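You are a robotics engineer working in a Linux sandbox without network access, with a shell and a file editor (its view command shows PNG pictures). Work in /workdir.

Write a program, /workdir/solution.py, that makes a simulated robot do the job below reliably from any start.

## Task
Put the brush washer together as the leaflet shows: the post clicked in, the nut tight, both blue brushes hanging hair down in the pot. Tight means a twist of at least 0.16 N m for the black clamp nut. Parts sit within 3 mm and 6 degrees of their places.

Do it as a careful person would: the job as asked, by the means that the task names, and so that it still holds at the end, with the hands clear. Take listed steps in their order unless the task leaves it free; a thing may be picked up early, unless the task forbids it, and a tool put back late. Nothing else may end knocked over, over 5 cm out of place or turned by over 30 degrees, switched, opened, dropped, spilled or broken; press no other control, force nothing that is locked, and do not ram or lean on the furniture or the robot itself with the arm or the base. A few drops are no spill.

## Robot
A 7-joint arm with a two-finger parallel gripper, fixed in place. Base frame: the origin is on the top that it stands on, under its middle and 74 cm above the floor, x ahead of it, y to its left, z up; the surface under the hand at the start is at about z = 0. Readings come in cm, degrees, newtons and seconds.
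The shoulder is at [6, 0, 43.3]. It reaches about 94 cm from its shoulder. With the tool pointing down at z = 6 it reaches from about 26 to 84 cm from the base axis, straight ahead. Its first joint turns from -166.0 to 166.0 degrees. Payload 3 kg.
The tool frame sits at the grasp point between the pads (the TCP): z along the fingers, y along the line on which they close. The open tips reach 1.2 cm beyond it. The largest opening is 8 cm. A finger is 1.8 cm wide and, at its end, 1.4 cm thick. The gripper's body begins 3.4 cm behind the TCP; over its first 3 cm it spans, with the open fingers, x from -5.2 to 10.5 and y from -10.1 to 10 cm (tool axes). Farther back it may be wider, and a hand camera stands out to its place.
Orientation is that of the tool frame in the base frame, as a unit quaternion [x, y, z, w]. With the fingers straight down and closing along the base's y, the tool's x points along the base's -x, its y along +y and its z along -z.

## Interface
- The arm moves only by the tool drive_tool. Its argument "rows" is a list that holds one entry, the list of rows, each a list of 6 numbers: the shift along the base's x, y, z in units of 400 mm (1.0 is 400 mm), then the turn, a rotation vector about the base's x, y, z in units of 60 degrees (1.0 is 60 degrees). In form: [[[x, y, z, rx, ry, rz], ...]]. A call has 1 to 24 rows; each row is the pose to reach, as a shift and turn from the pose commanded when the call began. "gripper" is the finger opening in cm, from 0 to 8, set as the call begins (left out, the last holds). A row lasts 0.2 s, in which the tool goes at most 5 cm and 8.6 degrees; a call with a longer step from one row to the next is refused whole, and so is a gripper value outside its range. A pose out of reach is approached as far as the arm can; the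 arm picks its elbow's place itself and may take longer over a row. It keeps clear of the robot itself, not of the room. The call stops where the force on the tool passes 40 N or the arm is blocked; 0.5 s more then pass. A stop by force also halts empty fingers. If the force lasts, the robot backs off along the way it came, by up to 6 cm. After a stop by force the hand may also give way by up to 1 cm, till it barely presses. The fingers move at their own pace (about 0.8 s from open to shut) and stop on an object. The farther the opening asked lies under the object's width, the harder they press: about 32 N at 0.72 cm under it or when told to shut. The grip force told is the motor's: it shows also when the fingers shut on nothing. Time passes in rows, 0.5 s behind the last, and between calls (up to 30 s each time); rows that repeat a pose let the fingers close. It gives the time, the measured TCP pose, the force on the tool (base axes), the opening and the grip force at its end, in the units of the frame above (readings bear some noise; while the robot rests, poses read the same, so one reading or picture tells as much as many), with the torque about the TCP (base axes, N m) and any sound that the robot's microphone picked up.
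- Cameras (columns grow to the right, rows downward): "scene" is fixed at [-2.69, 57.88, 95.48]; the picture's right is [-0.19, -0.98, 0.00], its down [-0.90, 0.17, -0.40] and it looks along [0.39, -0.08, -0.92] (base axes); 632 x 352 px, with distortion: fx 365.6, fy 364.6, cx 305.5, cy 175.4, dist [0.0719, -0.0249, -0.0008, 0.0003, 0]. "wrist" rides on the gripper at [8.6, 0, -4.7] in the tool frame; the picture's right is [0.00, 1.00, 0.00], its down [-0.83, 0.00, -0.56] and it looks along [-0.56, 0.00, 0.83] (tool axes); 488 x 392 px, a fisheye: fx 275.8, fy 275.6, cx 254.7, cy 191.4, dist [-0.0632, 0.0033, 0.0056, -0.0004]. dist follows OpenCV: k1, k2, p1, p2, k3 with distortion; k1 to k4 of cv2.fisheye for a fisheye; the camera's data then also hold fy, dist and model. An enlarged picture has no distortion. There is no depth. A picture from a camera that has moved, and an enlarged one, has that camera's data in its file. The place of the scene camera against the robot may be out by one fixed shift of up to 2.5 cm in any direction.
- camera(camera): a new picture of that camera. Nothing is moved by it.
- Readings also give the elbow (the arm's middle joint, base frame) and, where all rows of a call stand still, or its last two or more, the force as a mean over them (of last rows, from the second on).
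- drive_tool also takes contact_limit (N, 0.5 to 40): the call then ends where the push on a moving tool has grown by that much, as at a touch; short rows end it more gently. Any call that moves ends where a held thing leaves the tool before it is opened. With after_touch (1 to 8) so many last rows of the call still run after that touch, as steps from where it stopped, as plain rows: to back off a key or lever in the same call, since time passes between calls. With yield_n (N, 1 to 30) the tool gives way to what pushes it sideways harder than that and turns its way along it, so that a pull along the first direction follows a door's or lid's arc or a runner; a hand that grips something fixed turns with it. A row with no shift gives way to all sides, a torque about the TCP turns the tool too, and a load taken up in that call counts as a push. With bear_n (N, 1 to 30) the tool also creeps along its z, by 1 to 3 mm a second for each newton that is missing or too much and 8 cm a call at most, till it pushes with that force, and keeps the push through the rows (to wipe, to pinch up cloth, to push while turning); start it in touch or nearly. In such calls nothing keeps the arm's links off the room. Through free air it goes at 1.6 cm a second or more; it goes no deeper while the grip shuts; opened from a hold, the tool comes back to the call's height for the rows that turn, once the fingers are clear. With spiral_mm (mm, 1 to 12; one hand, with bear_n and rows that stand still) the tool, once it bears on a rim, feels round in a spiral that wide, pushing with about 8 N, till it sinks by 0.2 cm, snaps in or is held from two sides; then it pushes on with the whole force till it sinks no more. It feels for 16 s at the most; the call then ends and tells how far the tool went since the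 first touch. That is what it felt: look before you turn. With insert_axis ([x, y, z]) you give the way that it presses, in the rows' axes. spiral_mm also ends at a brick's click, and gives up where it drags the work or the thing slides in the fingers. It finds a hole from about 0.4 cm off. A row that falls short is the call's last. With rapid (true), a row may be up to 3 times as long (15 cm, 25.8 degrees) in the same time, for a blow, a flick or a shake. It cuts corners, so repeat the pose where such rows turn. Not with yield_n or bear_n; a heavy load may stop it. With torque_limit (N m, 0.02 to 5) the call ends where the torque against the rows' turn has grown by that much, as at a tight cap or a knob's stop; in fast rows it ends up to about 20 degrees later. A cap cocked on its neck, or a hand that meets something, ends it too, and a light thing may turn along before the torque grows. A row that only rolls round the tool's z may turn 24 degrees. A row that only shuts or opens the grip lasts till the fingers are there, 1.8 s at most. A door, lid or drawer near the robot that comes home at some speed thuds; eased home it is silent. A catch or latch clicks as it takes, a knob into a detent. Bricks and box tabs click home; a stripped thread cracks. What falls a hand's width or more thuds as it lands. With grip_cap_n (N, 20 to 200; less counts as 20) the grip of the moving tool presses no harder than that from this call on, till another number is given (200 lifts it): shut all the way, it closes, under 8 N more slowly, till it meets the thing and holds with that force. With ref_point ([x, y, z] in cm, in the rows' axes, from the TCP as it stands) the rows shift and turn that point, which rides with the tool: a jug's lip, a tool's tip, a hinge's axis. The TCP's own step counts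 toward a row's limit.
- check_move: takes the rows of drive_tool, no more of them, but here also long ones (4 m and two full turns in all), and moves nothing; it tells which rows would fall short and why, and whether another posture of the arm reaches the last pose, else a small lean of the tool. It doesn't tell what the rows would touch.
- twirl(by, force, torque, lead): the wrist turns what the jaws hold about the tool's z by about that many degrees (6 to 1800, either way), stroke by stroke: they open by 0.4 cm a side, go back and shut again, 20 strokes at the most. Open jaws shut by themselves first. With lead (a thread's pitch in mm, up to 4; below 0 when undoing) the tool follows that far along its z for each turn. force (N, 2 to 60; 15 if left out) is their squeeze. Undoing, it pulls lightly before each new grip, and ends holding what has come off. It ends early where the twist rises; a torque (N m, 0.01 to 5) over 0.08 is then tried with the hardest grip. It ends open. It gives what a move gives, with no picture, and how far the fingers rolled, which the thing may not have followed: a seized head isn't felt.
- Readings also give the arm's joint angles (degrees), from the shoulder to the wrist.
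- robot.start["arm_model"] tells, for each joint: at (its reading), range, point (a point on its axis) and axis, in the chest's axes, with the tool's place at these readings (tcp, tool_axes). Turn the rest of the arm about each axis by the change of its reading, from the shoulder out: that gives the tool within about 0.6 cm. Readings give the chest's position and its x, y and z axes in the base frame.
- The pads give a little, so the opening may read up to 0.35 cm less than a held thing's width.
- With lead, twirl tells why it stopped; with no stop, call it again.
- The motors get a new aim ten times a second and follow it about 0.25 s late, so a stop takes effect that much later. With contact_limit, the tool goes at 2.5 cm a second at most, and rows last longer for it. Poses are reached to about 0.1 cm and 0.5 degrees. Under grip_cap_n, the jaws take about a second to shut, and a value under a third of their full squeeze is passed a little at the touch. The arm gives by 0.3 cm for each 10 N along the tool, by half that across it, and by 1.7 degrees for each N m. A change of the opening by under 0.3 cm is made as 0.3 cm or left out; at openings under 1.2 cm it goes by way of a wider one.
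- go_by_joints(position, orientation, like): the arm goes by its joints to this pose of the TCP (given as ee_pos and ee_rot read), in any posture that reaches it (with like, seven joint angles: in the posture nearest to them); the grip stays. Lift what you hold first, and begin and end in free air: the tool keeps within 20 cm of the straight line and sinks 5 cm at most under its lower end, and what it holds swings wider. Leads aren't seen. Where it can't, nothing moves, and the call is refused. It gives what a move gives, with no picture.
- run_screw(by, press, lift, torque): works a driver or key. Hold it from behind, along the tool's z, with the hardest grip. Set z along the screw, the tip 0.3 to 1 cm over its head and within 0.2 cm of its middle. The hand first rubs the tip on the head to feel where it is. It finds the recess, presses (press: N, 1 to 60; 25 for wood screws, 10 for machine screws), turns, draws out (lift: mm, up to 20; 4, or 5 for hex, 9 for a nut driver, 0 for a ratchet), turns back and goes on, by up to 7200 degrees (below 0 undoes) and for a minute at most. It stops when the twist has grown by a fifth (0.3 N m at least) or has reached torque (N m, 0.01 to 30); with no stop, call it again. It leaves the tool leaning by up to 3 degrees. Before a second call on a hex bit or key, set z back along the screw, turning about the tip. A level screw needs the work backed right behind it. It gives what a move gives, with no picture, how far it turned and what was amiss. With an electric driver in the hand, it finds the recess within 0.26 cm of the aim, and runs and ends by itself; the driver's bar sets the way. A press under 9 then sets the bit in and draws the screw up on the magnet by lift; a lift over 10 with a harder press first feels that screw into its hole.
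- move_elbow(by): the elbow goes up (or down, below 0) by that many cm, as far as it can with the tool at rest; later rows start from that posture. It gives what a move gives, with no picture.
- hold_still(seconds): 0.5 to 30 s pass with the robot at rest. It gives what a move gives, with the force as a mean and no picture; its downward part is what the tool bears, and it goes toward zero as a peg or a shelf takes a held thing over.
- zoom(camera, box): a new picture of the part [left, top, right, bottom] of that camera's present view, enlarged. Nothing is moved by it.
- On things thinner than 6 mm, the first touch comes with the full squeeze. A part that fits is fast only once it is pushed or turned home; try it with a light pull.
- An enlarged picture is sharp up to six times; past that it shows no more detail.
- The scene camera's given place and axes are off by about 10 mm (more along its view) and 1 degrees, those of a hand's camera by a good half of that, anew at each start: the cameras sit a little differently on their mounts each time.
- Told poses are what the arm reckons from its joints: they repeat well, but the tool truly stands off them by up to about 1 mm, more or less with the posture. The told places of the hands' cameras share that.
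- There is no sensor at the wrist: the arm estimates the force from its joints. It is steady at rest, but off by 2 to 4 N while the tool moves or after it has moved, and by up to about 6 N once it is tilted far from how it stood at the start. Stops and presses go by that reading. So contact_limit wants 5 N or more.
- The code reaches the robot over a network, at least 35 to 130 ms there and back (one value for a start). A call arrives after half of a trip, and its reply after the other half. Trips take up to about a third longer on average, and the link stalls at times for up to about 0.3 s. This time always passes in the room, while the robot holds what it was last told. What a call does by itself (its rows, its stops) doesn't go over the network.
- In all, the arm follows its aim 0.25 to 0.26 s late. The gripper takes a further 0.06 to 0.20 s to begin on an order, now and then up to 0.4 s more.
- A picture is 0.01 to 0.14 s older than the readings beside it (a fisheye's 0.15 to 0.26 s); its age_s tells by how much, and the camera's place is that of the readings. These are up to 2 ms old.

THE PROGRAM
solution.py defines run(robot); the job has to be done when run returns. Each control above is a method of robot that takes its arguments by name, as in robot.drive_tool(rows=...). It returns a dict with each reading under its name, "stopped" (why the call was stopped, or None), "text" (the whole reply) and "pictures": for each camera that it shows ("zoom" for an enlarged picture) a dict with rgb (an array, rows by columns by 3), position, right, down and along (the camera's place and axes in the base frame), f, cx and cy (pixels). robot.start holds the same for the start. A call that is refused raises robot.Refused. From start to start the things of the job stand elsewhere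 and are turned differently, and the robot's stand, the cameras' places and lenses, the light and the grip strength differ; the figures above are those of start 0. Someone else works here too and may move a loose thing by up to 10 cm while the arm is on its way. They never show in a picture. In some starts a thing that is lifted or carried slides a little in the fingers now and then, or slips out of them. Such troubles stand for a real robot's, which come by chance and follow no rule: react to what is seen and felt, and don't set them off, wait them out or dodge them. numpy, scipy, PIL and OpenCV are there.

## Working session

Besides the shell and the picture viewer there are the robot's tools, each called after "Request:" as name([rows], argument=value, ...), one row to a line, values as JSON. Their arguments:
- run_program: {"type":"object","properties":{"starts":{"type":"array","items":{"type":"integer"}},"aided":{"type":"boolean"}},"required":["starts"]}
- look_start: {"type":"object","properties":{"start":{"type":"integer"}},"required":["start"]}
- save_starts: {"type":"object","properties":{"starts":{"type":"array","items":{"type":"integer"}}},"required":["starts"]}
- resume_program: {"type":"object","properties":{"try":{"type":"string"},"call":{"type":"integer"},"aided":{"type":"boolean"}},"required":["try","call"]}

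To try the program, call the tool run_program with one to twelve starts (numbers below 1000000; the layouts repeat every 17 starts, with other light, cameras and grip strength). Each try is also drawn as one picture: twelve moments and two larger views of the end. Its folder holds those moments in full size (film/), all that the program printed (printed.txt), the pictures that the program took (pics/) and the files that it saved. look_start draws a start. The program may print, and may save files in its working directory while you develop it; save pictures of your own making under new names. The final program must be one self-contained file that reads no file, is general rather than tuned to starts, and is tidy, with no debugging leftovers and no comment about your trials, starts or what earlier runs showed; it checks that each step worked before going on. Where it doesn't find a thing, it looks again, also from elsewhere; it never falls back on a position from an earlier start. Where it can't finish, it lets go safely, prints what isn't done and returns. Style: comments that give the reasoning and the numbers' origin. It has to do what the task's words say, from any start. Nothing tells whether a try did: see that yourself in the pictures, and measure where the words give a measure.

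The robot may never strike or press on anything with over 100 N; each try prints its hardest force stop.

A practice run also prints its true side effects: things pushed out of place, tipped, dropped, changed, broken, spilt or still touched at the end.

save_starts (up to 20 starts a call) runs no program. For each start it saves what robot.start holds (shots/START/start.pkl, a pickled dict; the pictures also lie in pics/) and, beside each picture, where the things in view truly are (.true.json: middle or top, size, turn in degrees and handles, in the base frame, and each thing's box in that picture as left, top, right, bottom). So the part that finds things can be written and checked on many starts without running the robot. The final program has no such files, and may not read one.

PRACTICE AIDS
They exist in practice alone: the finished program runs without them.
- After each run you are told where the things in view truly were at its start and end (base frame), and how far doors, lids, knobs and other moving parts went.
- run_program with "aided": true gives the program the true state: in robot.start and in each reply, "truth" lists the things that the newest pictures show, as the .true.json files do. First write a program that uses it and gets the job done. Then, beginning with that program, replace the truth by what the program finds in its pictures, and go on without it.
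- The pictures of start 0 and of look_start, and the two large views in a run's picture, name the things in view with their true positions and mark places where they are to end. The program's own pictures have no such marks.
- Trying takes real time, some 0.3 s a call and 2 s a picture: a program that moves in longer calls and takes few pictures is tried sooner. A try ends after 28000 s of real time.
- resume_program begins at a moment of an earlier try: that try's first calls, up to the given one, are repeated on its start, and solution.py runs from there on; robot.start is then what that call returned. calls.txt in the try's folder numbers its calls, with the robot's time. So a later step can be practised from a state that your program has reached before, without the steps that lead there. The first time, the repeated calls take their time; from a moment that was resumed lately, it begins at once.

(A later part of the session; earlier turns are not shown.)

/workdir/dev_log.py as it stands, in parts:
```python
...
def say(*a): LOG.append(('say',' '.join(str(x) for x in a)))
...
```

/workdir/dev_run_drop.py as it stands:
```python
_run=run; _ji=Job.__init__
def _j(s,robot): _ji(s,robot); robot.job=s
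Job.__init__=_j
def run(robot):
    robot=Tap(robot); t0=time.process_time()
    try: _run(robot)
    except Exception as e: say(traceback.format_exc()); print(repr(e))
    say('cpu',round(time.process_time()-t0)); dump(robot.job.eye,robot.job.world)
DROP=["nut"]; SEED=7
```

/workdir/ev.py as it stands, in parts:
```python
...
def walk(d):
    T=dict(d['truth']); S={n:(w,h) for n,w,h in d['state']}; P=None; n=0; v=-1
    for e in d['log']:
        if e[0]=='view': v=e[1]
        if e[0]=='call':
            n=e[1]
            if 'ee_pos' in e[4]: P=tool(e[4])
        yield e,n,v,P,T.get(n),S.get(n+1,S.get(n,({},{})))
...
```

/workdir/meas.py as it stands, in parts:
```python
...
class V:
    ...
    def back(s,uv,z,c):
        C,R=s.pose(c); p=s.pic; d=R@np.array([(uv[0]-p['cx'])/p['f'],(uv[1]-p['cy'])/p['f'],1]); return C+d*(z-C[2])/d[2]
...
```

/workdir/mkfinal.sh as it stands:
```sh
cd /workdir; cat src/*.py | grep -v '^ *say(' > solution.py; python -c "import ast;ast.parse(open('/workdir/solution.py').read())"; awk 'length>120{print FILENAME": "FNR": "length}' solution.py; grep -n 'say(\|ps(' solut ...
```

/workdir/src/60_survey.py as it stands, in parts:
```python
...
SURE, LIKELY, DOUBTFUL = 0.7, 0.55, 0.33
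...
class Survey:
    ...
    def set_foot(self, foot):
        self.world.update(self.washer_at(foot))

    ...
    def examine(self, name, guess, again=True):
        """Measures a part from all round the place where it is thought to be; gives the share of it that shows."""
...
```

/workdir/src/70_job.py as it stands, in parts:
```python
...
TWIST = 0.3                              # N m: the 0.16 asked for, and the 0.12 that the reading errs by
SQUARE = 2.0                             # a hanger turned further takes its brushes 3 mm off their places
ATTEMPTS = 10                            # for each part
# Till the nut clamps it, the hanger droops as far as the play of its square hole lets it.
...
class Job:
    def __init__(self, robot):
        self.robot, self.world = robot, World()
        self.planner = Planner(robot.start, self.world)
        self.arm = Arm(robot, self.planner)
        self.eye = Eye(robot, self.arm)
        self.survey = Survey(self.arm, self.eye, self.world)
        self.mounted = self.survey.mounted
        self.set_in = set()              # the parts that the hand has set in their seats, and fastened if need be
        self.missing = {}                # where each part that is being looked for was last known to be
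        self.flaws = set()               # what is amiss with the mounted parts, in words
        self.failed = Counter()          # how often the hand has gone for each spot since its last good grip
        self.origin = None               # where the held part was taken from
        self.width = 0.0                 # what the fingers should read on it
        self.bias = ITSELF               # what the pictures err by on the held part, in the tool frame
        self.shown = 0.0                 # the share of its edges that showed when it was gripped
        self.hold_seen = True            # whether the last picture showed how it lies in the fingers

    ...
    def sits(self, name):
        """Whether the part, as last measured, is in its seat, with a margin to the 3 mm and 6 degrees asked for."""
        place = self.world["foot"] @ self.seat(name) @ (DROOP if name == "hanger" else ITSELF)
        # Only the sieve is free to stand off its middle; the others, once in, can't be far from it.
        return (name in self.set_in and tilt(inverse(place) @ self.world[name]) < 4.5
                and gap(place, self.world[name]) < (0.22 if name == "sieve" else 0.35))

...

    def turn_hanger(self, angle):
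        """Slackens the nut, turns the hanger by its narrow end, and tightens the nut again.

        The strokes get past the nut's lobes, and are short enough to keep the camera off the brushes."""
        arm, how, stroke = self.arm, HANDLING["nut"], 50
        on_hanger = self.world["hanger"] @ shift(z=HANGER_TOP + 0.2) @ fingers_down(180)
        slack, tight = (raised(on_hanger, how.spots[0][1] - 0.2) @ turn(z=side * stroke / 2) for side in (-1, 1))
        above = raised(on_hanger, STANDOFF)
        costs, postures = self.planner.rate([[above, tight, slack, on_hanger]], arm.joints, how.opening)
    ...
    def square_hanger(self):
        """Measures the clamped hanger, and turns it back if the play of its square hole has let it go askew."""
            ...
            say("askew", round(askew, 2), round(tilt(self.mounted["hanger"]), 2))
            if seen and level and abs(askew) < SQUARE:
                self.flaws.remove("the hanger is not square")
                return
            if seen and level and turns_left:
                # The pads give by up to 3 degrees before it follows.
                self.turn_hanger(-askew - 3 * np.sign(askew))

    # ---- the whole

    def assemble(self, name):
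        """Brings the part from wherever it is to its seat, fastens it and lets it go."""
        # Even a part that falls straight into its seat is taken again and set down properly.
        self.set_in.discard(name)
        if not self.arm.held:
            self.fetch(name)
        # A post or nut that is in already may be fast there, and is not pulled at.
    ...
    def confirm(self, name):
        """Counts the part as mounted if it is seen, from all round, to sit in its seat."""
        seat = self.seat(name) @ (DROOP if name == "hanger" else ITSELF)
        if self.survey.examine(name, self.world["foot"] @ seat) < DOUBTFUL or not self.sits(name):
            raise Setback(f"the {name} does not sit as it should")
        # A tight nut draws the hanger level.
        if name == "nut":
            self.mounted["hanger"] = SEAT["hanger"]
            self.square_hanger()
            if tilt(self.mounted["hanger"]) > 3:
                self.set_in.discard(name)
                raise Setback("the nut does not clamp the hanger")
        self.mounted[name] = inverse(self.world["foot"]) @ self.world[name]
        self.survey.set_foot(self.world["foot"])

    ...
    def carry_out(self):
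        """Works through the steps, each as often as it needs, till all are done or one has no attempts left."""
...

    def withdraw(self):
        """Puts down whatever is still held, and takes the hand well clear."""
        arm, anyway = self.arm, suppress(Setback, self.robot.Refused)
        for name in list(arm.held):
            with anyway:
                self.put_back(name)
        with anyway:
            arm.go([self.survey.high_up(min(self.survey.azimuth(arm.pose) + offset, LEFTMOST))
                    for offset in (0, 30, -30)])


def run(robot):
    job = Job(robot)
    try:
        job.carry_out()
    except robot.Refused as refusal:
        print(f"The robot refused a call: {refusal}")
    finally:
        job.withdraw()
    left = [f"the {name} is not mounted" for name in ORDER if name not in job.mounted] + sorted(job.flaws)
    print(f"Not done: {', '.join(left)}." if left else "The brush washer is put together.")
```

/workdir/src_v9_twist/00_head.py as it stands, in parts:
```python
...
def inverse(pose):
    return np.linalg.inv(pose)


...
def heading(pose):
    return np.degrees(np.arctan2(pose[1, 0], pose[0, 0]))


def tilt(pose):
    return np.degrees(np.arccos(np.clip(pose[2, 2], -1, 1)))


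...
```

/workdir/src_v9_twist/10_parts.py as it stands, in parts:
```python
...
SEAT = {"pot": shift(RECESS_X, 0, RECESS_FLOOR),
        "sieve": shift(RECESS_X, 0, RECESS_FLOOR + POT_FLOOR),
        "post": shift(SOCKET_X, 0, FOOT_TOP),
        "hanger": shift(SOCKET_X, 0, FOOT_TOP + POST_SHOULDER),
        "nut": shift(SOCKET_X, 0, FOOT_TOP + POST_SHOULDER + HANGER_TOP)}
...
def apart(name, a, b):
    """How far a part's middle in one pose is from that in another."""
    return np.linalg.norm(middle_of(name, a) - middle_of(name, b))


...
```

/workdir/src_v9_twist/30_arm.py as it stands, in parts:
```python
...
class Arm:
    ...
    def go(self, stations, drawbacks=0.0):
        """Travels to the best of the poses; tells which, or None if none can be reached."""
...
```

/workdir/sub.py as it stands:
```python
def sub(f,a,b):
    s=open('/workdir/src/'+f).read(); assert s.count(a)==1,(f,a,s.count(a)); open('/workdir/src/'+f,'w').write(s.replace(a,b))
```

```bash
cd /workdir && cp -r src src_v10_slacken && cat > t4.py <<'E'
from sub import sub
J='70_job.py'
s=open('src/70_job.py').read()
a=s.index('    def turn_hanger'); b=s.index('    # ---- the whole')
s=s[:a]+'''    def measure_hanger(self):
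        """Measures the clamped hanger, since the play of its square hole leaves open where the brushes go."""
        if self.survey.examine("hanger", self.world["foot"] @ SEAT["hanger"]) > LIKELY:
            self.mounted["hanger"] = inverse(self.world["foot"]) @ self.world["hanger"]
        self.survey.set_foot(self.world["foot"])
        say("askew", round(heading(self.mounted["hanger"]), 2), round(tilt(self.mounted["hanger"]), 2), round(apart("hanger", self.mounted["hanger"], SEAT["hanger"]), 2))

'''+s[b:]
s=s.replace('self.square_hanger()','self.measure_hanger()')
open('src/70_job.py','w').write(s)
sub(J,'''        self.flaws = set()               # what is amiss with the mounted parts, in words
''','')
sub(J,'''SQUARE = 2.0                             # a hanger turned further takes its brushes 3 mm off their places
''','''TOLERANCE = 0.3                          # how far from its place a part may sit
''')
sub(J,'''    def withdraw(self):
''','''    def look_over(self):
        """The pot is loose, and a jolt in a later step may have thrown it out; under the hanger it can't go back."""
        if "hanger" in self.mounted:
            seat = self.world["foot"] @ SEAT["pot"]
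            if self.survey.examine("pot", seat) < DOUBTFUL or not self.sits("pot"):
                del self.mounted["pot"]

    def withdraw(self):
''')
sub(J,'''        job.carry_out()
    except robot.Refused as refusal:
        print(f"The robot refused a call: {refusal}")
''','''        job.carry_out()
        job.look_over()
    except (Setback, robot.Refused) as trouble:
        print(f"Stopped: {trouble}.")
''')
sub(J,''' if name not in job.mounted] + sorted(job.flaws)
''',''' if name not in job.mounted]
    if "nut" in job.mounted and apart("hanger", job.mounted["hanger"], SEAT["hanger"]) > TOLERANCE:
        left.append("the hanger stands askew")
''')
E
python t4.py && grep -n "def apart" -A4 src/*.py && sed -n '/# ---- the whole/,$p' src/70_job.py
```

```text
src/10_parts.py:200:def apart(name, a, b):
src/10_parts.py-201-    """How far a part's middle in one pose is from that in another."""
src/10_parts.py-202-    return np.linalg.norm(middle_of(name, a) - middle_of(name, b))
src/10_parts.py-203-
src/10_parts.py-204-
    # ---- the whole

    def assemble(self, name):
        """Brings the part from wherever it is to its seat, fastens it and lets it go."""
        # Even a part that falls straight into its seat is taken again and set down properly.
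        self.set_in.discard(name)
        if not self.arm.held:
            self.fetch(name)
        # A post or nut that is in already may be fast there, and is not pulled at.
        if name not in ("post", "nut") or not self.is_in(name, self.world["foot"] @ self.seat(name), 0.5):
            self.insert(name)
        if name == "post":
            self.press_home()
        if name == "nut":
            self.tighten()
        self.set_in.add(name)
        self.let_go(name)

    def confirm(self, name):
        """Counts the part as mounted if it is seen, from all round, to sit in its seat."""
        seat = self.seat(name) @ (DROOP if name == "hanger" else ITSELF)
        if self.survey.examine(name, self.world["foot"] @ seat) < DOUBTFUL or not self.sits(name):
            raise Setback(f"the {name} does not sit as it should")
        # A tight nut draws the hanger level.
        if name == "nut":
            self.mounted["hanger"] = SEAT["hanger"]
            self.measure_hanger()
            if tilt(self.mounted["hanger"]) > 3:
                self.set_in.discard(name)
                raise Setback("the nut does not clamp the hanger")
        self.mounted[name] = inverse(self.world["foot"]) @ self.world[name]
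        self.survey.set_foot(self.world["foot"])

    def recover(self, name, attempt):
        """A part in the hand is tried twice more and then put back.  With the hand empty, it is looked for anew."""
        if self.arm.held and (attempt % 3 == 0 or not self.well_gripped()):
            self.put_back(name)
        if not self.arm.held:
            last = self.missing.setdefault(name, self.world.get(name, self.arm.pose))
            self.let_go(name)
            self.survey.locate(name, last, self.seat(name))
            del self.missing[name]

    def mount(self, name, attempt):
        if attempt:
            self.recover(name, attempt)
        if not (attempt and name in self.world and self.sits(name)):
            self.assemble(name)
        if kind(name) == "brush":
            self.measure_hanger()
        self.confirm(name)
        # A brush that hung there before may have been jolted out.
        for other in [other for other in self.mounted if other != name and kind(other) == kind(name)]:
            del self.mounted[other]
            self.confirm(other)

    def carry_out(self):
        """Works through the steps, each as often as it needs, till all are done or one has no attempts left."""
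        attempts = Counter()
        while todo := ["table"] * (not self.survey.ground) + [name for name in ORDER if name not in self.mounted]:
            step = todo[0]
            if attempts[step] == ATTEMPTS:
                return
            say("==", step, attempts[step])
            try:
                if step == "table":
                    self.survey.begin()
                else:
                    self.mount(step, attempts[step])
            except Setback as setback:
                print(f"Setback: {setback}.")
                say("setback", setback)
            attempts[step] += 1

    def look_over(self):
        """The pot is loose, and a jolt in a later step may have thrown it out; under the hanger it can't go back."""
        if "hanger" in self.mounted:
            seat = self.world["foot"] @ SEAT["pot"]
            if self.survey.examine("pot", seat) < DOUBTFUL or not self.sits("pot"):
                del self.mounted["pot"]

    def withdraw(self):
        """Puts down whatever is still held, and takes the hand well clear."""
        arm, anyway = self.arm, suppress(Setback, self.robot.Refused)
        for name in list(arm.held):
            with anyway:
                self.put_back(name)
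        with anyway:
            arm.go([self.survey.high_up(min(self.survey.azimuth(arm.pose) + offset, LEFTMOST))
                    for offset in (0, 30, -30)])


def run(robot):
    job = Job(robot)
    try:
        job.carry_out()
        job.look_over()
    except (Setback, robot.Refused) as trouble:
        print(f"Stopped: {trouble}.")
    finally:
        job.withdraw()
    left = [f"the {name} is not mounted" for name in ORDER if name not in job.mounted]
    if "nut" in job.mounted and apart("hanger", job.mounted["hanger"], SEAT["hanger"]) > TOLERANCE:
        left.append("the hanger stands askew")
    print(f"Not done: {', '.join(left)}." if left else "The brush washer is put together.")
```

```bash
cd /workdir && cat > t4.py <<'E'
from sub import sub
J='70_job.py'
sub(J,'''            attempts[step] += 1

    def look_over(self):
        """The pot is loose, and a jolt in a later step may have thrown it out; under the hanger it can't go back."""
        if "hanger" in self.mounted:
            seat = self.world["foot"] @ SEAT["pot"]
            if self.survey.examine("pot", seat) < DOUBTFUL or not self.sits("pot"):
                del self.mounted["pot"]
''','''            attempts[step] += 1
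        # The pot is loose, so a jolt in a later step may have moved it; under the hanger it can't be set in anew.
        if self.survey.examine("pot", self.world["foot"] @ SEAT["pot"]) < DOUBTFUL or not self.sits("pot"):
            del self.mounted["pot"]
''')
sub(J,'''        job.look_over()
''','')
E
python t4.py && sed -i 's/^DROP=.*/DROP=["sieve"]; SEED=11/' dev_run_drop.py && sh mk.sh dev_run_drop.py
```

```text
(no output)
```

Request:
run_program(starts=[600,602,603,605,611,505,506,508], aided=true)

```text
start 600: the program ran to its end; ended at 873 s after 552 calls; force stops 0; side effects: none; picture: runs/049_start600/film.png
truly, at the start (base frame, cm): brush washer foot middle [48.1, 22.4, 0.9], turned -139.0 degrees; steel rinsing pot middle [30.7, 17.1, 3.0], turned 61.0 degrees; rinsing sieve middle [49.5, -10.6, 3.5], turned 56.0 degrees; red brush hanger middle [64.0, 35.6, 0.5], turned -145.0 degrees; blue wash brush middle [35.7, 3.2, 1.6], turned -27.0 degrees; blue wash brush middle [39.9, 1.0, 1.6], turned -27.0 degrees; square washer post middle [39.6, 35.2, 7.3], turned -142.0 degrees; black clamp nut middle [61.5, 15.9, 0.7], turned 106.0 degrees; small peg block middle [39.6, 35.2, 1.0], turned -142.0 degrees; double brush rest middle [37.5, 1.6, 0.8], turned -118.0 degrees; leaflet middle [87.1, 32.8, 13.3], turned -136.0 degrees
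truly, at the end (base frame, cm): brush washer foot middle [48.1, 22.5, 0.9], turned -138.0 degrees; steel rinsing pot middle [46.2, 20.9, 4.0], turned 102.0 degrees; rinsing sieve middle [46.3, 20.9, 4.9], turned 82.0 degrees; red brush hanger middle [49.2, 23.5, 12.3], turned -139.0 degrees; blue wash brush middle [45.0, 22.3, 12.8], turned -48.0 degrees; blue wash brush middle [47.6, 19.4, 12.8], turned 131.0 degrees; square washer post middle [52.2, 26.1, 7.1], turned -138.0 degrees; black clamp nut middle [52.2, 26.1, 13.5], turned 111.0 degrees
Setback: the sieve slipped out of the fingers.
The brush washer is put together.

start 602: the program ran to its end; ended at 1064 s after 748 calls; force stops 0; side effects: none; picture: runs/049_start602/film.png
truly, at the start (base frame, cm): brush washer foot middle [71.3, 16.4, 0.9], turned -82.0 degrees; steel rinsing pot middle [55.6, 53.5, 3.0], turned 89.0 degrees; rinsing sieve middle [56.6, 18.7, 3.5], turned 159.0 degrees; red brush hanger middle [31.0, 20.4, 0.5], turned 13.0 degrees; blue wash brush middle [72.5, 35.4, 1.6], turned 97.0 degrees; blue wash brush middle [71.9, 40.1, 1.6], turned 97.0 degrees; square washer post middle [43.7, 27.2, 7.3], turned -14.0 degrees; black clamp nut middle [50.8, 35.2, 0.7], turned 153.0 degrees; small peg block middle [43.7, 27.2, 1.0], turned -14.0 degrees
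truly, at the end (base frame, cm): brush washer foot middle [71.3, 16.4, 0.9], turned -82.0 degrees; steel rinsing pot middle [71.7, 14.0, 4.0], turned 69.0 degrees; rinsing sieve middle [71.7, 14.0, 4.9], turned 147.0 degrees; red brush hanger middle [71.0, 17.8, 12.3], turned -83.0 degrees; blue wash brush middle [69.6, 13.7, 12.8], turned 85.0 degrees; blue wash brush middle [73.4, 14.2, 12.8], turned 82.0 degrees; square washer post middle [70.5, 21.8, 7.1], turned 8.0 degrees; black clamp nut middle [70.5, 21.8, 13.5], turned 112.0 degrees
Setback: the sieve slipped out of the fingers.
Setback: the hanger is not between the fingers.
Setback: the nut did not go into its place.
The brush washer is put together.

start 603: the program ran to its end; ended at 871 s after 544 calls; force stops 0; side effects: none; picture: runs/049_start603/film.png
truly, at the start (base frame, cm): brush washer foot middle [29.3, 51.1, 0.9], turned -166.0 degrees; steel rinsing pot middle [6.4, 46.6, 3.0], turned -93.0 degrees; rinsing sieve middle [55.6, 35.0, 3.5], turned 65.0 degrees; red brush hanger middle [35.4, 73.3, 0.5], turned -106.0 degrees; blue wash brush middle [29.4, 30.0, 1.6], turned 21.0 degrees; blue wash brush middle [33.9, 31.7, 1.6], turned 21.0 degrees; square washer post middle [17.6, 66.8, 7.3], turned -83.0 degrees; black clamp nut middle [13.8, 56.4, 0.7], turned -100.0 degrees; double brush rest middle [31.9, 30.3, 0.8], turned -69.0 degrees; leaflet middle [52.6, 63.1, 13.3], turned -88.0 degrees
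truly, at the end (base frame, cm): brush washer foot middle [29.3, 51.1, 0.9], turned -166.0 degrees; steel rinsing pot middle [27.0, 50.5, 4.0], turned -109.0 degrees; rinsing sieve middle [26.9, 50.6, 4.9], turned 96.0 degrees; red brush hanger middle [30.7, 51.5, 12.3], turned -167.0 degrees; blue wash brush middle [27.3, 48.8, 12.8], turned 114.0 degrees; blue wash brush middle [26.4, 52.7, 12.8], turned 12.0 degrees; square washer post middle [34.6, 52.4, 7.1], turned -76.0 degrees; black clamp nut middle [34.6, 52.4, 13.5], turned -133.0 degrees
Setback: the sieve slipped out of the fingers.
The brush washer is put together.

start 605: the program ran to its end; ended at 907 s after 598 calls; force stops 0; side effects: none; picture: runs/049_start605/film.png
truly, at the start (base frame, cm): brush washer foot middle [20.4, 47.3, 0.9], turned 162.0 degrees; steel rinsing pot middle [7.1, 31.8, 3.0], turned -73.0 degrees; rinsing sieve middle [41.7, 32.3, 3.5], turned -136.0 degrees; red brush hanger middle [5.3, 76.0, 0.5], turned -63.0 degrees; blue wash brush middle [24.4, 27.8, 1.6], turned -24.0 degrees; blue wash brush middle [28.8, 25.9, 1.6], turned -24.0 degrees; square washer post middle [3.0, 62.4, 7.3], turned -117.0 degrees; black clamp nut middle [16.3, 61.1, 0.7], turned -178.0 degrees; small peg block middle [3.0, 62.4, 1.0], turned -117.0 degrees
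truly, at the end (base frame, cm): brush washer foot middle [20.4, 47.3, 0.9], turned 162.0 degrees; steel rinsing pot middle [18.0, 48.1, 4.0], turned -91.0 degrees; rinsing sieve middle [18.0, 48.1, 4.9], turned -88.0 degrees; red brush hanger middle [21.8, 46.8, 12.3], turned 162.0 degrees; blue wash brush middle [17.5, 46.2, 12.8], turned -18.0 degrees; blue wash brush middle [18.7, 50.0, 12.8], turned -13.0 degrees; square washer post middle [25.6, 45.6, 7.1], turned 162.0 degrees; black clamp nut middle [25.6, 45.6, 13.5], turned 143.0 degrees
Setback: the sieve slipped out of the fingers.
Setback: the hand met something on its way to the hanger.
The brush washer is put together.

start 611: the program ran to its end; ended at 905 s after 582 calls; force stops 0; side effects: none; picture: runs/049_start611/film.png
truly, at the start (base frame, cm): brush washer foot middle [55.5, 22.2, 0.9], turned 97.0 degrees; steel rinsing pot middle [54.1, 41.5, 3.0], turned 26.0 degrees; rinsing sieve middle [87.6, 23.1, 3.5], turned 155.0 degrees; red brush hanger middle [30.4, 37.8, 0.5], turned -37.0 degrees; blue wash brush middle [70.9, 35.1, 1.6], turned 90.0 degrees; blue wash brush middle [70.9, 39.9, 1.6], turned 90.0 degrees; square washer post middle [39.3, 19.9, 7.3], turned -35.0 degrees; black clamp nut middle [30.1, 13.9, 0.7], turned -50.0 degrees; small peg block middle [39.3, 19.9, 1.0], turned -35.0 degrees
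truly, at the end (base frame, cm): brush washer foot middle [55.5, 22.2, 0.9], turned 97.0 degrees; steel rinsing pot middle [55.3, 24.6, 4.0], turned 2.0 degrees; rinsing sieve middle [55.2, 24.6, 4.9], turned 159.0 degrees; red brush hanger middle [55.7, 20.7, 12.3], turned 96.0 degrees; blue wash brush middle [57.3, 24.8, 12.8], turned -62.0 degrees; blue wash brush middle [53.4, 24.5, 12.8], turned -25.0 degrees; square washer post middle [56.1, 16.7, 7.1], turned 7.0 degrees; black clamp nut middle [56.1, 16.7, 13.5], turned 177.0 degrees
Setback: the sieve slipped out of the fingers.
The brush washer is put together.

start 505: the program ran to its end; ended at 887 s after 556 calls; force stops 0; side effects: none; picture: runs/049_start505/film.png
truly, at the start (base frame, cm): brush washer foot middle [52.6, 17.7, 0.9], turned -96.0 degrees; steel rinsing pot middle [54.5, 35.8, 3.0], turned -170.0 degrees; rinsing sieve middle [79.7, 0.4, 3.5], turned -68.0 degrees; red brush hanger middle [28.7, -0.5, 0.5], turned -8.0 degrees; blue wash brush middle [81.6, 15.8, 1.6], turned 74.0 degrees; blue wash brush middle [83.0, 20.5, 1.6], turned 74.0 degrees; square washer post middle [42.0, 1.1, 7.3], turned -13.0 degrees; black clamp nut middle [31.6, 11.5, 0.7], turned 126.0 degrees; small peg block middle [42.0, 1.1, 1.0], turned -13.0 degrees
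truly, at the end (base frame, cm): brush washer foot middle [52.6, 17.7, 0.9], turned -96.0 degrees; steel rinsing pot middle [52.4, 15.3, 4.0], turned 154.0 degrees; rinsing sieve middle [52.3, 15.3, 4.9], turned -48.0 degrees; red brush hanger middle [52.8, 19.2, 12.3], turned -96.0 degrees; blue wash brush middle [54.3, 15.0, 12.8], turned 114.0 degrees; blue wash brush middle [50.3, 15.5, 12.8], turned 68.0 degrees; square washer post middle [53.2, 23.2, 7.1], turned -6.0 degrees; black clamp nut middle [53.2, 23.2, 13.5], turned 20.0 degrees
Setback: the sieve slipped out of the fingers.
The brush washer is put together.

start 506: the program ran to its end; ended at 1047 s after 644 calls; force stops 0; side effects: none; picture: runs/049_start506/film.png
truly, at the start (base frame, cm): brush washer foot middle [13.8, 49.8, 0.9], turned 94.0 degrees; steel rinsing pot middle [15.9, 31.7, 3.0], turned -89.0 degrees; rinsing sieve middle [-0.5, 39.9, 3.5], turned 155.0 degrees; red brush hanger middle [1.5, 74.7, 0.5], turned -85.0 degrees; blue wash brush middle [34.6, 36.2, 1.6], turned 36.0 degrees; blue wash brush middle [38.5, 39.1, 1.6], turned 36.0 degrees; square washer post middle [6.4, 64.3, 7.3], turned -84.0 degrees; black clamp nut middle [25.4, 67.2, 0.7], turned -55.0 degrees; double brush rest middle [36.9, 37.2, 0.8], turned -54.0 degrees
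truly, at the end (base frame, cm): brush washer foot middle [13.8, 49.8, 0.9], turned 94.0 degrees; steel rinsing pot middle [13.6, 52.3, 4.0], turned -85.0 degrees; rinsing sieve middle [13.5, 52.2, 4.9], turned 166.0 degrees; red brush hanger middle [13.9, 48.3, 12.3], turned 94.0 degrees; blue wash brush middle [15.6, 52.4, 12.8], turned 170.0 degrees; blue wash brush middle [11.6, 52.2, 12.8], turned -5.0 degrees; square washer post middle [14.2, 44.3, 7.1], turned -86.0 degrees; black clamp nut middle [14.2, 44.3, 13.5], turned -70.0 degrees
Setback: the sieve slipped out of the fingers.
Setback: the sieve slipped out of the fingers.
The brush washer is put together.

start 508: the program ran to its end; ended at 906 s after 556 calls; force stops 0; side effects: none; picture: runs/049_start508/film.png
truly, at the start (base frame, cm): brush washer foot middle [48.8, 16.3, 0.9], turned 100.0 degrees; steel rinsing pot middle [51.5, -2.2, 3.0], turned 23.0 degrees; rinsing sieve middle [78.3, 6.2, 3.5], turned -18.0 degrees; red brush hanger middle [19.8, 8.4, 0.5], turned -1.0 degrees; blue wash brush middle [73.9, 22.9, 1.6], turned 90.0 degrees; blue wash brush middle [73.9, 27.7, 1.6], turned 90.0 degrees; square washer post middle [35.9, 12.6, 7.3], turned 17.0 degrees; black clamp nut middle [61.3, 26.3, 0.7], turned -79.0 degrees; small peg block middle [35.9, 12.6, 1.0], turned 17.0 degrees
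truly, at the end (base frame, cm): brush washer foot middle [48.7, 16.3, 0.9], turned 101.0 degrees; steel rinsing pot middle [48.3, 18.7, 4.0], turned 63.0 degrees; rinsing sieve middle [48.2, 18.7, 4.9], turned -9.0 degrees; red brush hanger middle [49.0, 14.8, 12.3], turned 100.0 degrees; blue wash brush middle [46.4, 18.3, 12.8], turned -5.0 degrees; blue wash brush middle [50.4, 19.0, 12.8], turned -124.0 degrees; square washer post middle [49.7, 10.9, 7.1], turned 10.0 degrees; black clamp nut middle [49.7, 10.9, 13.5], turned -115.0 degrees
Setback: the sieve slipped out of the fingers.
The brush washer is put together.
```

```bash
cd /workdir && python score.py '049*' | cut -c1-260; python ev.py "049_*" askew "examine pot" DROP | cut -c1-90
```

```text
049_505 ok   pot 0.11 sie 0.09 pos 0.05 han 0.08 nut 0.07 y0 b 0.03 b 0.10 887s cpu 115 | the sieve slipped out of the fingers | brush
049_506 ok   pot 0.03 sie 0.16 pos 0.03 han 0.06 nut 0.06 y0 b 0.05 b 0.05 1046s cpu 214 | the sieve slipped out of the fingers ; the sieve slipped out of the fingers | brush brush
049_508 ok   pot 0.09 sie 0.06 pos 0.05 han 0.09 nut 0.07 y-1 b 0.16 b 0.26 905s cpu 134 | the sieve slipped out of the fingers | hanger
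049_600 ok   pot 0.08 sie 0.09 pos 0.08 han 0.05 nut 0.09 y-1 b 0.10 b 0.07 873s cpu 117 | the sieve slipped out of the fingers | 
049_602 ok   pot 0.09 sie 0.09 pos 0.05 han 0.10 nut 0.07 y-1 b 0.09 b 0.23 1063s cpu 138 | the sieve slipped out of the fingers ; the hanger is not between the fingers ; the nut did not go into its place | hanger
049_603 ok   pot 0.13 sie 0.11 pos 0.04 han 0.05 nut 0.06 y-1 b 0.25 b 0.27 871s cpu 135 | the sieve slipped out of the fingers | hanger
049_605 ok   pot 0.04 sie 0.04 pos 0.02 han 0.06 nut 0.05 y0 b 0.11 b 0.07 906s cpu 135 | the sieve slipped out of the fingers ; the hand met something on its way to the hanger | hanger
049_611 ok   pot 0.13 sie 0.08 pos 0.09 han 0.07 nut 0.10 y-1 b 0.18 b 0.20 905s cpu 128 | the sieve slipped out of the fingers | hanger nut brush
# 049_start505 table -0.01
86 v28 examine pot 0.74 [-0.08 0.01 -0.01 0.11 0.04 1.96] 
106 v36 DROP sieve  H(-0.01 -0.01 0.08) t0
373 v135 askew -0.14 0.04 0.08 
436 v159 askew -0.16 0.04 0.06 
511 v188 askew -0.13 0.06 0.08 
553 v206 examine pot 0.7 [-0.06 0.03 0.03 0.12 0.0 0.87] 
# 049_start506 table -0.06
83 v28 examine pot 0.76 [0.03 -0.03 -0.01 0.04 -0.03 -0.34] 
102 v36 DROP sieve  H(0.03 -0.00 0.11) t0
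468 v174 askew -0.21 0.04 0.07 
526 v198 askew -0.33 0.06 0.08 
600 v228 askew -0.48 0.04 0.06 
642 v246 examine pot 0.71 [0.01 -0.03 0.03 -0.09 0.1 -0.06] 
# 049_start508 table -0.13
85 v28 examine pot 0.73 [-0.01 -0.06 -0.01 -0.0 0.05 0.36] 
105 v36 DROP sieve  H(0.09 0.03 0.23) t0
374 v138 askew -0.92 0.08 0.09 
436 v162 askew -0.86 0.03 0.09 
512 v192 askew -0.94 0.05 0.09 
554 v210 examine pot 0.7 [-0.02 -0.05 -0.02 0.05 -0.01 -0.05] 
# 049_start600 table -0.07
82 v26 examine pot 0.71 [-0.05 -0.03 -0.01 0.03 0.04 0.01] 
104 v34 DROP sieve  H(-0.06 0.02 0.19) t0
366 v128 askew -0.07 0.08 0.09 
428 v152 askew -0.21 0.03 0.07 
506 v182 askew -0.19 0.08 0.09 
550 v200 examine pot 0.75 [-0.05 -0.05 -0.01 -0.11 0.05 -0.02] 
# 049_start602 table -0.02
83 v28 examine pot 0.75 [-0.04 0.09 -0.03 0.12 0.05 -0.13] 
104 v36 DROP sieve  H(-0.01 0.07 0.07) t0
562 v195 askew -1.18 0.09 0.09 
627 v218 askew -1.12 0.13 0.1 
703 v247 askew -1.13 0.04 0.08 
746 v265 examine pot 0.79 [-0.04 0.08 0.0 0.03 -0.16 -0.3] 
# 049_start603 table -0.02
84 v28 examine pot 0.66 [-0.08 -0.03 -0.02 -0.01 0.19 -1.18] 
105 v36 DROP sieve  H(-0.05 -0.00 0.05) t0
365 v130 askew -1.25 0.05 0.09 
426 v153 askew -1.21 0.03 0.07 
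500 v183 askew -1.17 0.06 0.09 
542 v201 examine pot 0.72 [-0.04 -0.04 0.02 -0.19 -0.09 -0.17] 
# 049_start605 table -0.07
82 v27 examine pot 0.73 [0.02 -0.02 -0.03 0.01 -0.14 -0.06] 
102 v35 DROP sieve  H(0.05 -0.03 0.10) t0
421 v154 askew -0.62 0.02 0.08 
483 v177 askew -0.6 0.02 0.09 
555 v206 askew -0.65 0.05 0.09 
596 v224 examine pot 0.67 [0.01 -0.04 0.0 0.08 0.02 -0.27] 
# 049_start611 table -0.06
82 v28 examine pot 0.73 [-0.02 -0.04 -0.0 -0.07 0.13 0.78] 
102 v36 DROP sieve  H(0.05 -0.09 0.01) t0
374 v136 askew -1.16 0.04 0.12 
461 v161 askew -1.21 0.06 0.11 
539 v191 askew -0.8 0.04 0.11 
580 v209 examine pot 0.74 [-0.03 -0.04 0.04 -0.08 0.03 0.03] 
```

```bash
cd /workdir && cp -r src src_v11 && sh mkfinal.sh && cp solution.py tmp/solution_clean_v11.py && python - <<'E'
import ast,re,builtins
src=open('/workdir/solution.py').read(); t=ast.parse(src)
# unused top-level names, methods, imports and locals
names=[n.id for n in ast.walk(t) if isinstance(n,ast.Name) and isinstance(n.ctx,ast.Load)]+[n.attr for n in ast.walk(t) if isinstance(n,ast.Attribute) and isinstance(n.ctx,ast.Load)]
defs=set()
for n in ast.walk(t):
    if isinstance(n,(ast.FunctionDef,ast.ClassDef)): defs.add(n.name)
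    if isinstance(n,(ast.Import,ast.ImportFrom)): defs|={a.asname or a.name for a in n.names}
    if isinstance(n,ast.Attribute) and isinstance(n.ctx,ast.Store): defs.add(n.attr)
for n in t.body:
    if isinstance(n,ast.Assign): defs|={m.id for m in ast.walk(n.targets[0]) if isinstance(m,ast.Name)}
print('unused',sorted(d for d in defs if d not in names and not d.startswith('__')))
alld=defs|{n.id for n in ast.walk(t) if isinstance(n,ast.Name) and isinstance(n.ctx,ast.Store)}|{n.arg for n in ast.walk(t) if isinstance(n,ast.arg)}|set(dir(builtins))|{n.name for n in ast.walk(t) if isinstance(n,ast.ExceptHandler)}
print('undefined',{n.id for n in ast.walk(t) if isinstance(n,ast.Name)}-alld)
for f in ast.walk(t):
    if isinstance(f,ast.FunctionDef):
        st={n.id for n in ast.walk(f) if isinstance(n,ast.Name) and isinstance(n.ctx,ast.Store)}; ld={n.id for n in ast.walk(f) if isinstance(n,ast.Name) and isinstance(n.ctx,ast.Load)}
        if st-ld-{'_'}: print(f.name,st-ld-{'_'})
print(re.findall(r'open\(|pickle|truth|debug|TODO|start \d',src))
E
sed -n 1,104p solution.py; sed -n 165,332p solution.py
```

```text
1890 solution.py
unused ['ndimage', 'run']
undefined set()
[]
"""Puts the brush washer together in the leaflet's order: pot, sieve, post, hanger, nut, brushes.

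The hand camera first surveys the table and is calibrated on the foot.  Each part is then measured
just before it is gripped, and again in the fingers above its place, by fitting its known edges to
the pictures.  It is set in under force limits and looked at once more before the next step begins.

Lengths are in cm, forces in N, angles in degrees (joint vectors in radians).  A pose is a 4x4
matrix in the base frame.
"""
import copy
import heapq
import itertools
from collections import Counter
from contextlib import suppress
from functools import cached_property
from typing import NamedTuple

import cv2
import numpy as np
from scipy import ndimage
from scipy.optimize import least_squares
from scipy.spatial.transform import Rotation


class Setback(Exception):
    """A step did not go as planned; it may be tried again after a fresh look."""


class NoWay(Setback):
    """No clear path leads to a pose."""


# ---------------------------------------------------------------- poses

UP = np.array([0.0, 0.0, 1.0])
ITSELF = np.eye(4)
ANY_SPIN = tuple(range(0, 360, 30))


def shift(x=0.0, y=0.0, z=0.0):
    pose = np.eye(4)
    pose[:3, 3] = x, y, z
    return pose


def turn(x=0.0, y=0.0, z=0.0):
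    """The pose that turns by this rotation vector."""
    pose = np.eye(4)
    pose[:3, :3] = cv2.Rodrigues(np.radians([x, y, z], dtype=float))[0]
    return pose


def inverse(pose):
    return np.linalg.inv(pose)


def carry(pose, points):
    """Points given in the frame of the pose, in the frame that the pose is given in."""
    return np.asarray(points, float) @ pose[:3, :3].T + pose[:3, 3]


def unit(vectors):
    return vectors / np.maximum(np.linalg.norm(vectors, axis=-1, keepdims=True), 1e-12)


def evenly(items, most):
    return items[np.linspace(0, len(items), min(most, len(items)), endpoint=False).astype(int)]


def heading(pose):
    return np.degrees(np.arctan2(pose[1, 0], pose[0, 0]))


def tilt(pose):
    return np.degrees(np.arccos(np.clip(pose[2, 2], -1, 1)))


def gap(a, b):
    return np.linalg.norm(a[:3, 3] - b[:3, 3])


def raised(pose, height):
    return shift(z=height) @ pose


def backed(tool, distance):
    """The tool pose drawn back along its fingers."""
    return tool @ shift(z=-distance)


def rotation_vectors(matrices):
    """Rotation vectors (radians) of a stack of rotation matrices."""
    m = matrices
    axis = np.stack([m[..., 2, 1] - m[..., 1, 2], m[..., 0, 2] - m[..., 2, 0],
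                     m[..., 1, 0] - m[..., 0, 1]], -1)
    angle = np.arctan2(np.linalg.norm(axis, axis=-1), np.trace(m, axis1=-2, axis2=-1) - 1)
    return unit(axis) * angle[..., None]


def fingers_down(yaw=0.0, lean=0.0):
    """Tool turned so that its camera side heads to yaw; a positive lean lifts the camera side."""
    return turn(z=yaw) @ turn(x=180) @ turn(y=lean)


    def beside(self, points):
        return np.hypot(points[..., 0] - self.centre[0], points[..., 1] - self.centre[1]) - max(self.radii)

    def edges(self, eye, spacing):
        found, ends = [np.zeros((2, 0, 3))], list(zip(self.radii, (self.bottom, self.top)))
        for radius, z in () if self.smooth else dict.fromkeys(ends):
            angles = np.linspace(0, 2 * np.pi, int(np.clip(2 * np.pi * radius / spacing, 4, 90)), endpoint=False)
            found.append((self.ring(angles, radius, z), np.c_[-np.sin(angles), np.cos(angles), 0 * angles]))
        x, y, z = eye - self.centre
        if self.top > self.bottom:
            # Its sides show where a line from the eye just touches it, as wide as it is at the eye's height.
            wide = self.radii[0] + (self.radii[1] - self.radii[0]) * (z - self.bottom) / (self.top - self.bottom)
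            if abs(wide) < np.hypot(x, y):
                angles = np.arctan2(y, x) + np.arccos(wide / np.hypot(x, y)) * np.array([-1, 1])
                found.append(along_lines(list(zip(*(self.ring(angles, *end) for end in ends))), spacing))
        return tuple(np.concatenate(each) for each in zip(*found))


def rim(radius, z, colour=None, x=0.0, y=0.0):
    return Rod(radius, z, z, colour, x, y)


class Lines:
    """Straight edges that bound no solid."""
    bottom = top = 0

    def __init__(self, *lines):
        self.lines = lines

    def edges(self, eye, spacing):
        return along_lines(self.lines, spacing)


class Cup(Rod):
    """A rod that is open at its top, so that what is in it shows through its mouth."""

    def hides(self, points, eye):
        mouth = points + (eye - points) * ((self.top - points[:, 2:]) / (eye[2] - points[:, 2:] + 1e-9))
        return super().hides(points, eye) & (np.maximum(self.beside(points), self.beside(mouth)) > 0)


# ---------------------------------------------------------------- the parts
# Sizes were measured in close-up pictures.  The parts' own frames have z up as assembled, and:
#   foot    origin under its middle, x towards the round recess
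#   pot, sieve, nut    origin under their middle
#   post    origin at the shoulder that sits on the foot
#   hanger  origin under its square hole, x towards the brush holes
#   brush   origin at the collar's face that rests on the hanger
#   page    origin at the middle of its lower edge, y up the page

FOOT_TOP, SOCKET_X, RECESS_X, RECESS_FLOOR = 1.8, -5.49, 2.5, 1.0
POT_FLOOR = 0.4
POST_SHOULDER, POST_TOP, POST_BOTTOM, BLOCK_TOP = 10.0, 12.0, -1.4, 2.0
HANGER_TOP, HOLES = 1.0, ((8.0, -2.0), (8.0, 2.0))
NUT_BOSS, NUT_TOP, PITCH = 0.45, 1.3, 0.1
BRUSH_ON_REST, REST_FLOOR = 1.6, 0.4

SOLIDS = {
    "foot": [box(7.8, 5.2, 0, FOOT_TOP, "green"), rim(4.3, FOOT_TOP, x=RECESS_X),
             box(0.71, 0.71, FOOT_TOP, FOOT_TOP, x=SOCKET_X)],
    "pot": [Cup(4.2, 0.04, 6.04, "grey"), rim(4.09, 6.04), rim(4.09, POT_FLOOR)],
    "sieve": [Rod(3.05, 0.1, 1.0), Rod(3.6, 1.0, 1.35), rim(3.48, 1.4), Rod(0.3, 1.4, 5.37, to=0.3), rim(0.47, 5.37),
              Rod(0.47, 5.37, 5.57, to=0.7), Rod(0.7, 5.57, 7.05, to=0.7), rim(0.64, 7.13, "black")],
    "post": [box(0.6, 0.6, POST_BOTTOM, 0), box(0.8, 0.8, 0, POST_SHOULDER, "grey"),
             box(0.5, 0.5, POST_SHOULDER, 10.7), Rod(0.3, 10.9, POST_TOP)],
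    "block": [box(3, 3, 0, BLOCK_TOP, "wood")],
    "hanger": [Prism([(-1.3, -1.3), (6.5, -3.2), (9.4, -3.2), (9.4, 3.2), (6.5, 3.2), (-1.3, 1.3)],
                     0, HANGER_TOP, "red"), box(0.53, 0.53, HANGER_TOP, HANGER_TOP),
               *(rim(0.48, HANGER_TOP, x=x, y=y) for x, y in HOLES)],
    "nut": [Rod(0.7, 0, NUT_BOSS), rim(1.38, NUT_BOSS), Rod(1.38, NUT_BOSS, NUT_TOP, to=1.33),
            rim(1.33, NUT_TOP, "black"), rim(0.32, NUT_TOP)],
    "brush": [Rod(0.375, -3.8, 0, "blue"), rim(0.685, 0), Rod(0.685, 0, 2.3, "black", to=0.685),
              Rod(0.685, 2.3, 3.0, to=0.42), rim(0.42, 3.0), Rod(0.375, 3.0, 4.9, "blue", to=0.375),
              Rod(0.375, 4.9, 8.37, "blue", to=0.205), rim(0.205, 8.37), Rod(0.315, -6.0, -3.8, to=0.375),
              rim(0.315, -6.0), Rod(0.36, -6.75, -6.0, "brown", to=0.315), Rod(0.03, -8.45, -6.75, "brown", to=0.36)],
    "rest": [box(3.9, 4.3, 0, REST_FLOOR), box(3.9, 0.5, 0, 1.3, y=-3.8), box(3.9, 0.5, 0, 1.3, y=3.8)],
    # The clear edges of a finger's black pad, in the tool's axes from the middle of its face.
    "pad": [Lines([(0.87, 0.2, 0.86), (0.87, 0.93, 0.86)], [(0.87, 0.93, 0.86), (0.87, 0.94, -0.7)],
                  [(0.67, 0.785, -0.7), (-0.74, 0.785, -0.7)], [(-0.74, 0.1, -0.7), (-0.74, 0.73, -0.7)])],
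    # The plate that the robot is bolted to, above the table; the arm's base and trunk; the camera's pole.
    "robot": [box(18, 17.6, 6.5, 10.2, x=-3, y=4.3), box(11.5, 9.5, 0, 24, x=1.5), Rod(7.5, 24, 45, x=6),
              Rod(3.2, 10, 120, x=-16.1, y=17.2)],
    "wall": [box(300, 10, 0, 200, y=10)],
    "skirting": [box(70, 0.1, 0, 0)],
    # Until the parts are found, anything as tall as the post in its block may stand anywhere.
    "unknown": [box(200, 200, 0, BLOCK_TOP + POST_TOP)],
    # The leaflet's page with its largest drawings, and the folded card that bears it.
    "page": [Prism([(6.6, 3.2), (12.2, 2.2), (12.2, 6.4), (6.6, 5.4)], 0, 0, "red"),
             box(5.1, 3.4, 0, 0, x=10.1, y=4.3), box(21, 14.85, 0, 0, y=14.85), box(20.3, 4.4, 0, 0, y=13.7),
             Prism([(-18.9, 21.4), (-12.2, 19.9), (-10.3, 22.3), (-16.8, 24.0)], 0, 0, "green"),
             box(1.2, 0.4, 0, 0, "red", -15.0, 15.6), box(1.3, 0.4, 0, 0, "red", -10.8, 6.0),
             box(0.8, 0.5, 0, 0, "green", 5.9, 1.6), box(0.8, 0.5, 0, 0, "green", 5.9, 7.0)],
    "leaflet": [Prism([(0, 0), (19.3, 0), (13.4, 26.5)], -21, 21)],
}
PAGE_SLOPE = turn(x=63.2)
LEAFLET_OF_PAGE = inverse(PAGE_SLOPE) @ turn(z=90) @ turn(x=90)

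# Where the parts belong, in the foot's frame.
SEAT = {"pot": shift(RECESS_X, 0, RECESS_FLOOR),
        "sieve": shift(RECESS_X, 0, RECESS_FLOOR + POT_FLOOR),
        "post": shift(SOCKET_X, 0, FOOT_TOP),
        "hanger": shift(SOCKET_X, 0, FOOT_TOP + POST_SHOULDER),
        "nut": shift(SOCKET_X, 0, FOOT_TOP + POST_SHOULDER + HANGER_TOP)}


ROUND = ("pot", "sieve", "nut")
SUPPORTS = ("foot", "block", "pot")      # a fallen part may come to lie on these
ON_REST = shift(z=BRUSH_ON_REST) @ turn(x=90)
# The tilts at which each part can lie on the table, the handiest first.
TILTS = {"pot": (0, 90), "sieve": (0, 117), "post": (90,), "hanger": (0,), "nut": (0, 90, 180), "brush": (90,)}


def kind(name):
    """'brush 1' and 'brush 2' are both of the kind 'brush'."""
    return name.split()[0]


def bodies(name):
    """The solids of a thing, without the rims drawn on them."""
    return [solid for solid in SOLIDS[kind(name)] if solid.top > solid.bottom]


def rests(name):
    """The poses in which a part can lie on a table at height zero."""
    points = np.concatenate([Prism.edges(solid, UP, 0.1)[0] for solid in bodies(name)])
    return [raised(turn(x=angle), -carry(turn(x=angle), points)[:, 2].min(initial=0)) for angle in TILTS[kind(name)]]


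def load_of(held):
    """Balls (x, y, z, radius) along the edges of a held part, to keep it clear of things."""
    points = [carry(hold, Prism.edges(solid, UP, 1.0)[0]) for name, hold in held.items() for solid in bodies(name)]
    points = evenly(np.concatenate([np.zeros((0, 3)), *points]), 70)
    return np.c_[points, np.full(len(points), 0.1)]


def middle_of(name, pose):
    return load_of({name: pose})[:, :3].mean(0)


def apart(name, a, b):
    """How far a part's middle in one pose is from that in another."""
    return np.linalg.norm(middle_of(name, a) - middle_of(name, b))


class World(dict):
    """The last seen pose of each thing, by name."""

    def __init__(self):
        super().__init__(robot=ITSELF)
        self.table = 0.0

    def but(self, *names):
        """The things that may hide the named ones."""
        return {name: pose for name, pose in self.items() if name not in (*names, "unknown", "wall", "rest")}

    def distance(self, points, skip=()):
        """How far each point is from the nearest thing; negative inside one."""
        nearest = np.full(points.shape[:-1], 99.0) if "table" in skip else points[..., 2] - self.table
        for name, pose in self.items():
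            if name not in skip:
                local = carry(inverse(pose), points)
                for solid in bodies(name):
                    nearest = np.minimum(nearest, solid.distance(local))
        return nearest


# ---------------------------------------------------------------- the arm's shape, postures and paths
```

```bash
cd /workdir && sed -i '/^from scipy import ndimage$/d' src/00_head.py && grep -n ndimage src/*.py; python - <<'E'
s=open('/workdir/src/10_parts.py').read()
s=s.replace('HANGER_TOP)}\n\n\nROUND','HANGER_TOP)}\n\nROUND'); open('/workdir/src/10_parts.py','w').write(s)
E
sh mkfinal.sh && cp solution.py tmp/solution_clean_v11.py && rm -rf src_v11 && cp -r src src_v11 && python -c "
import importlib.util as u; s=u.spec_from_file_location('s','/workdir/solution.py'); m=u.module_from_spec(s); s.loader.exec_module(m); print(m.run)"; md5sum solution.py
```

```text
1888 solution.py
<function run at 0x7ff941800fe0>
d278602e22acfc758af7853e76ea9d8f  solution.py
```

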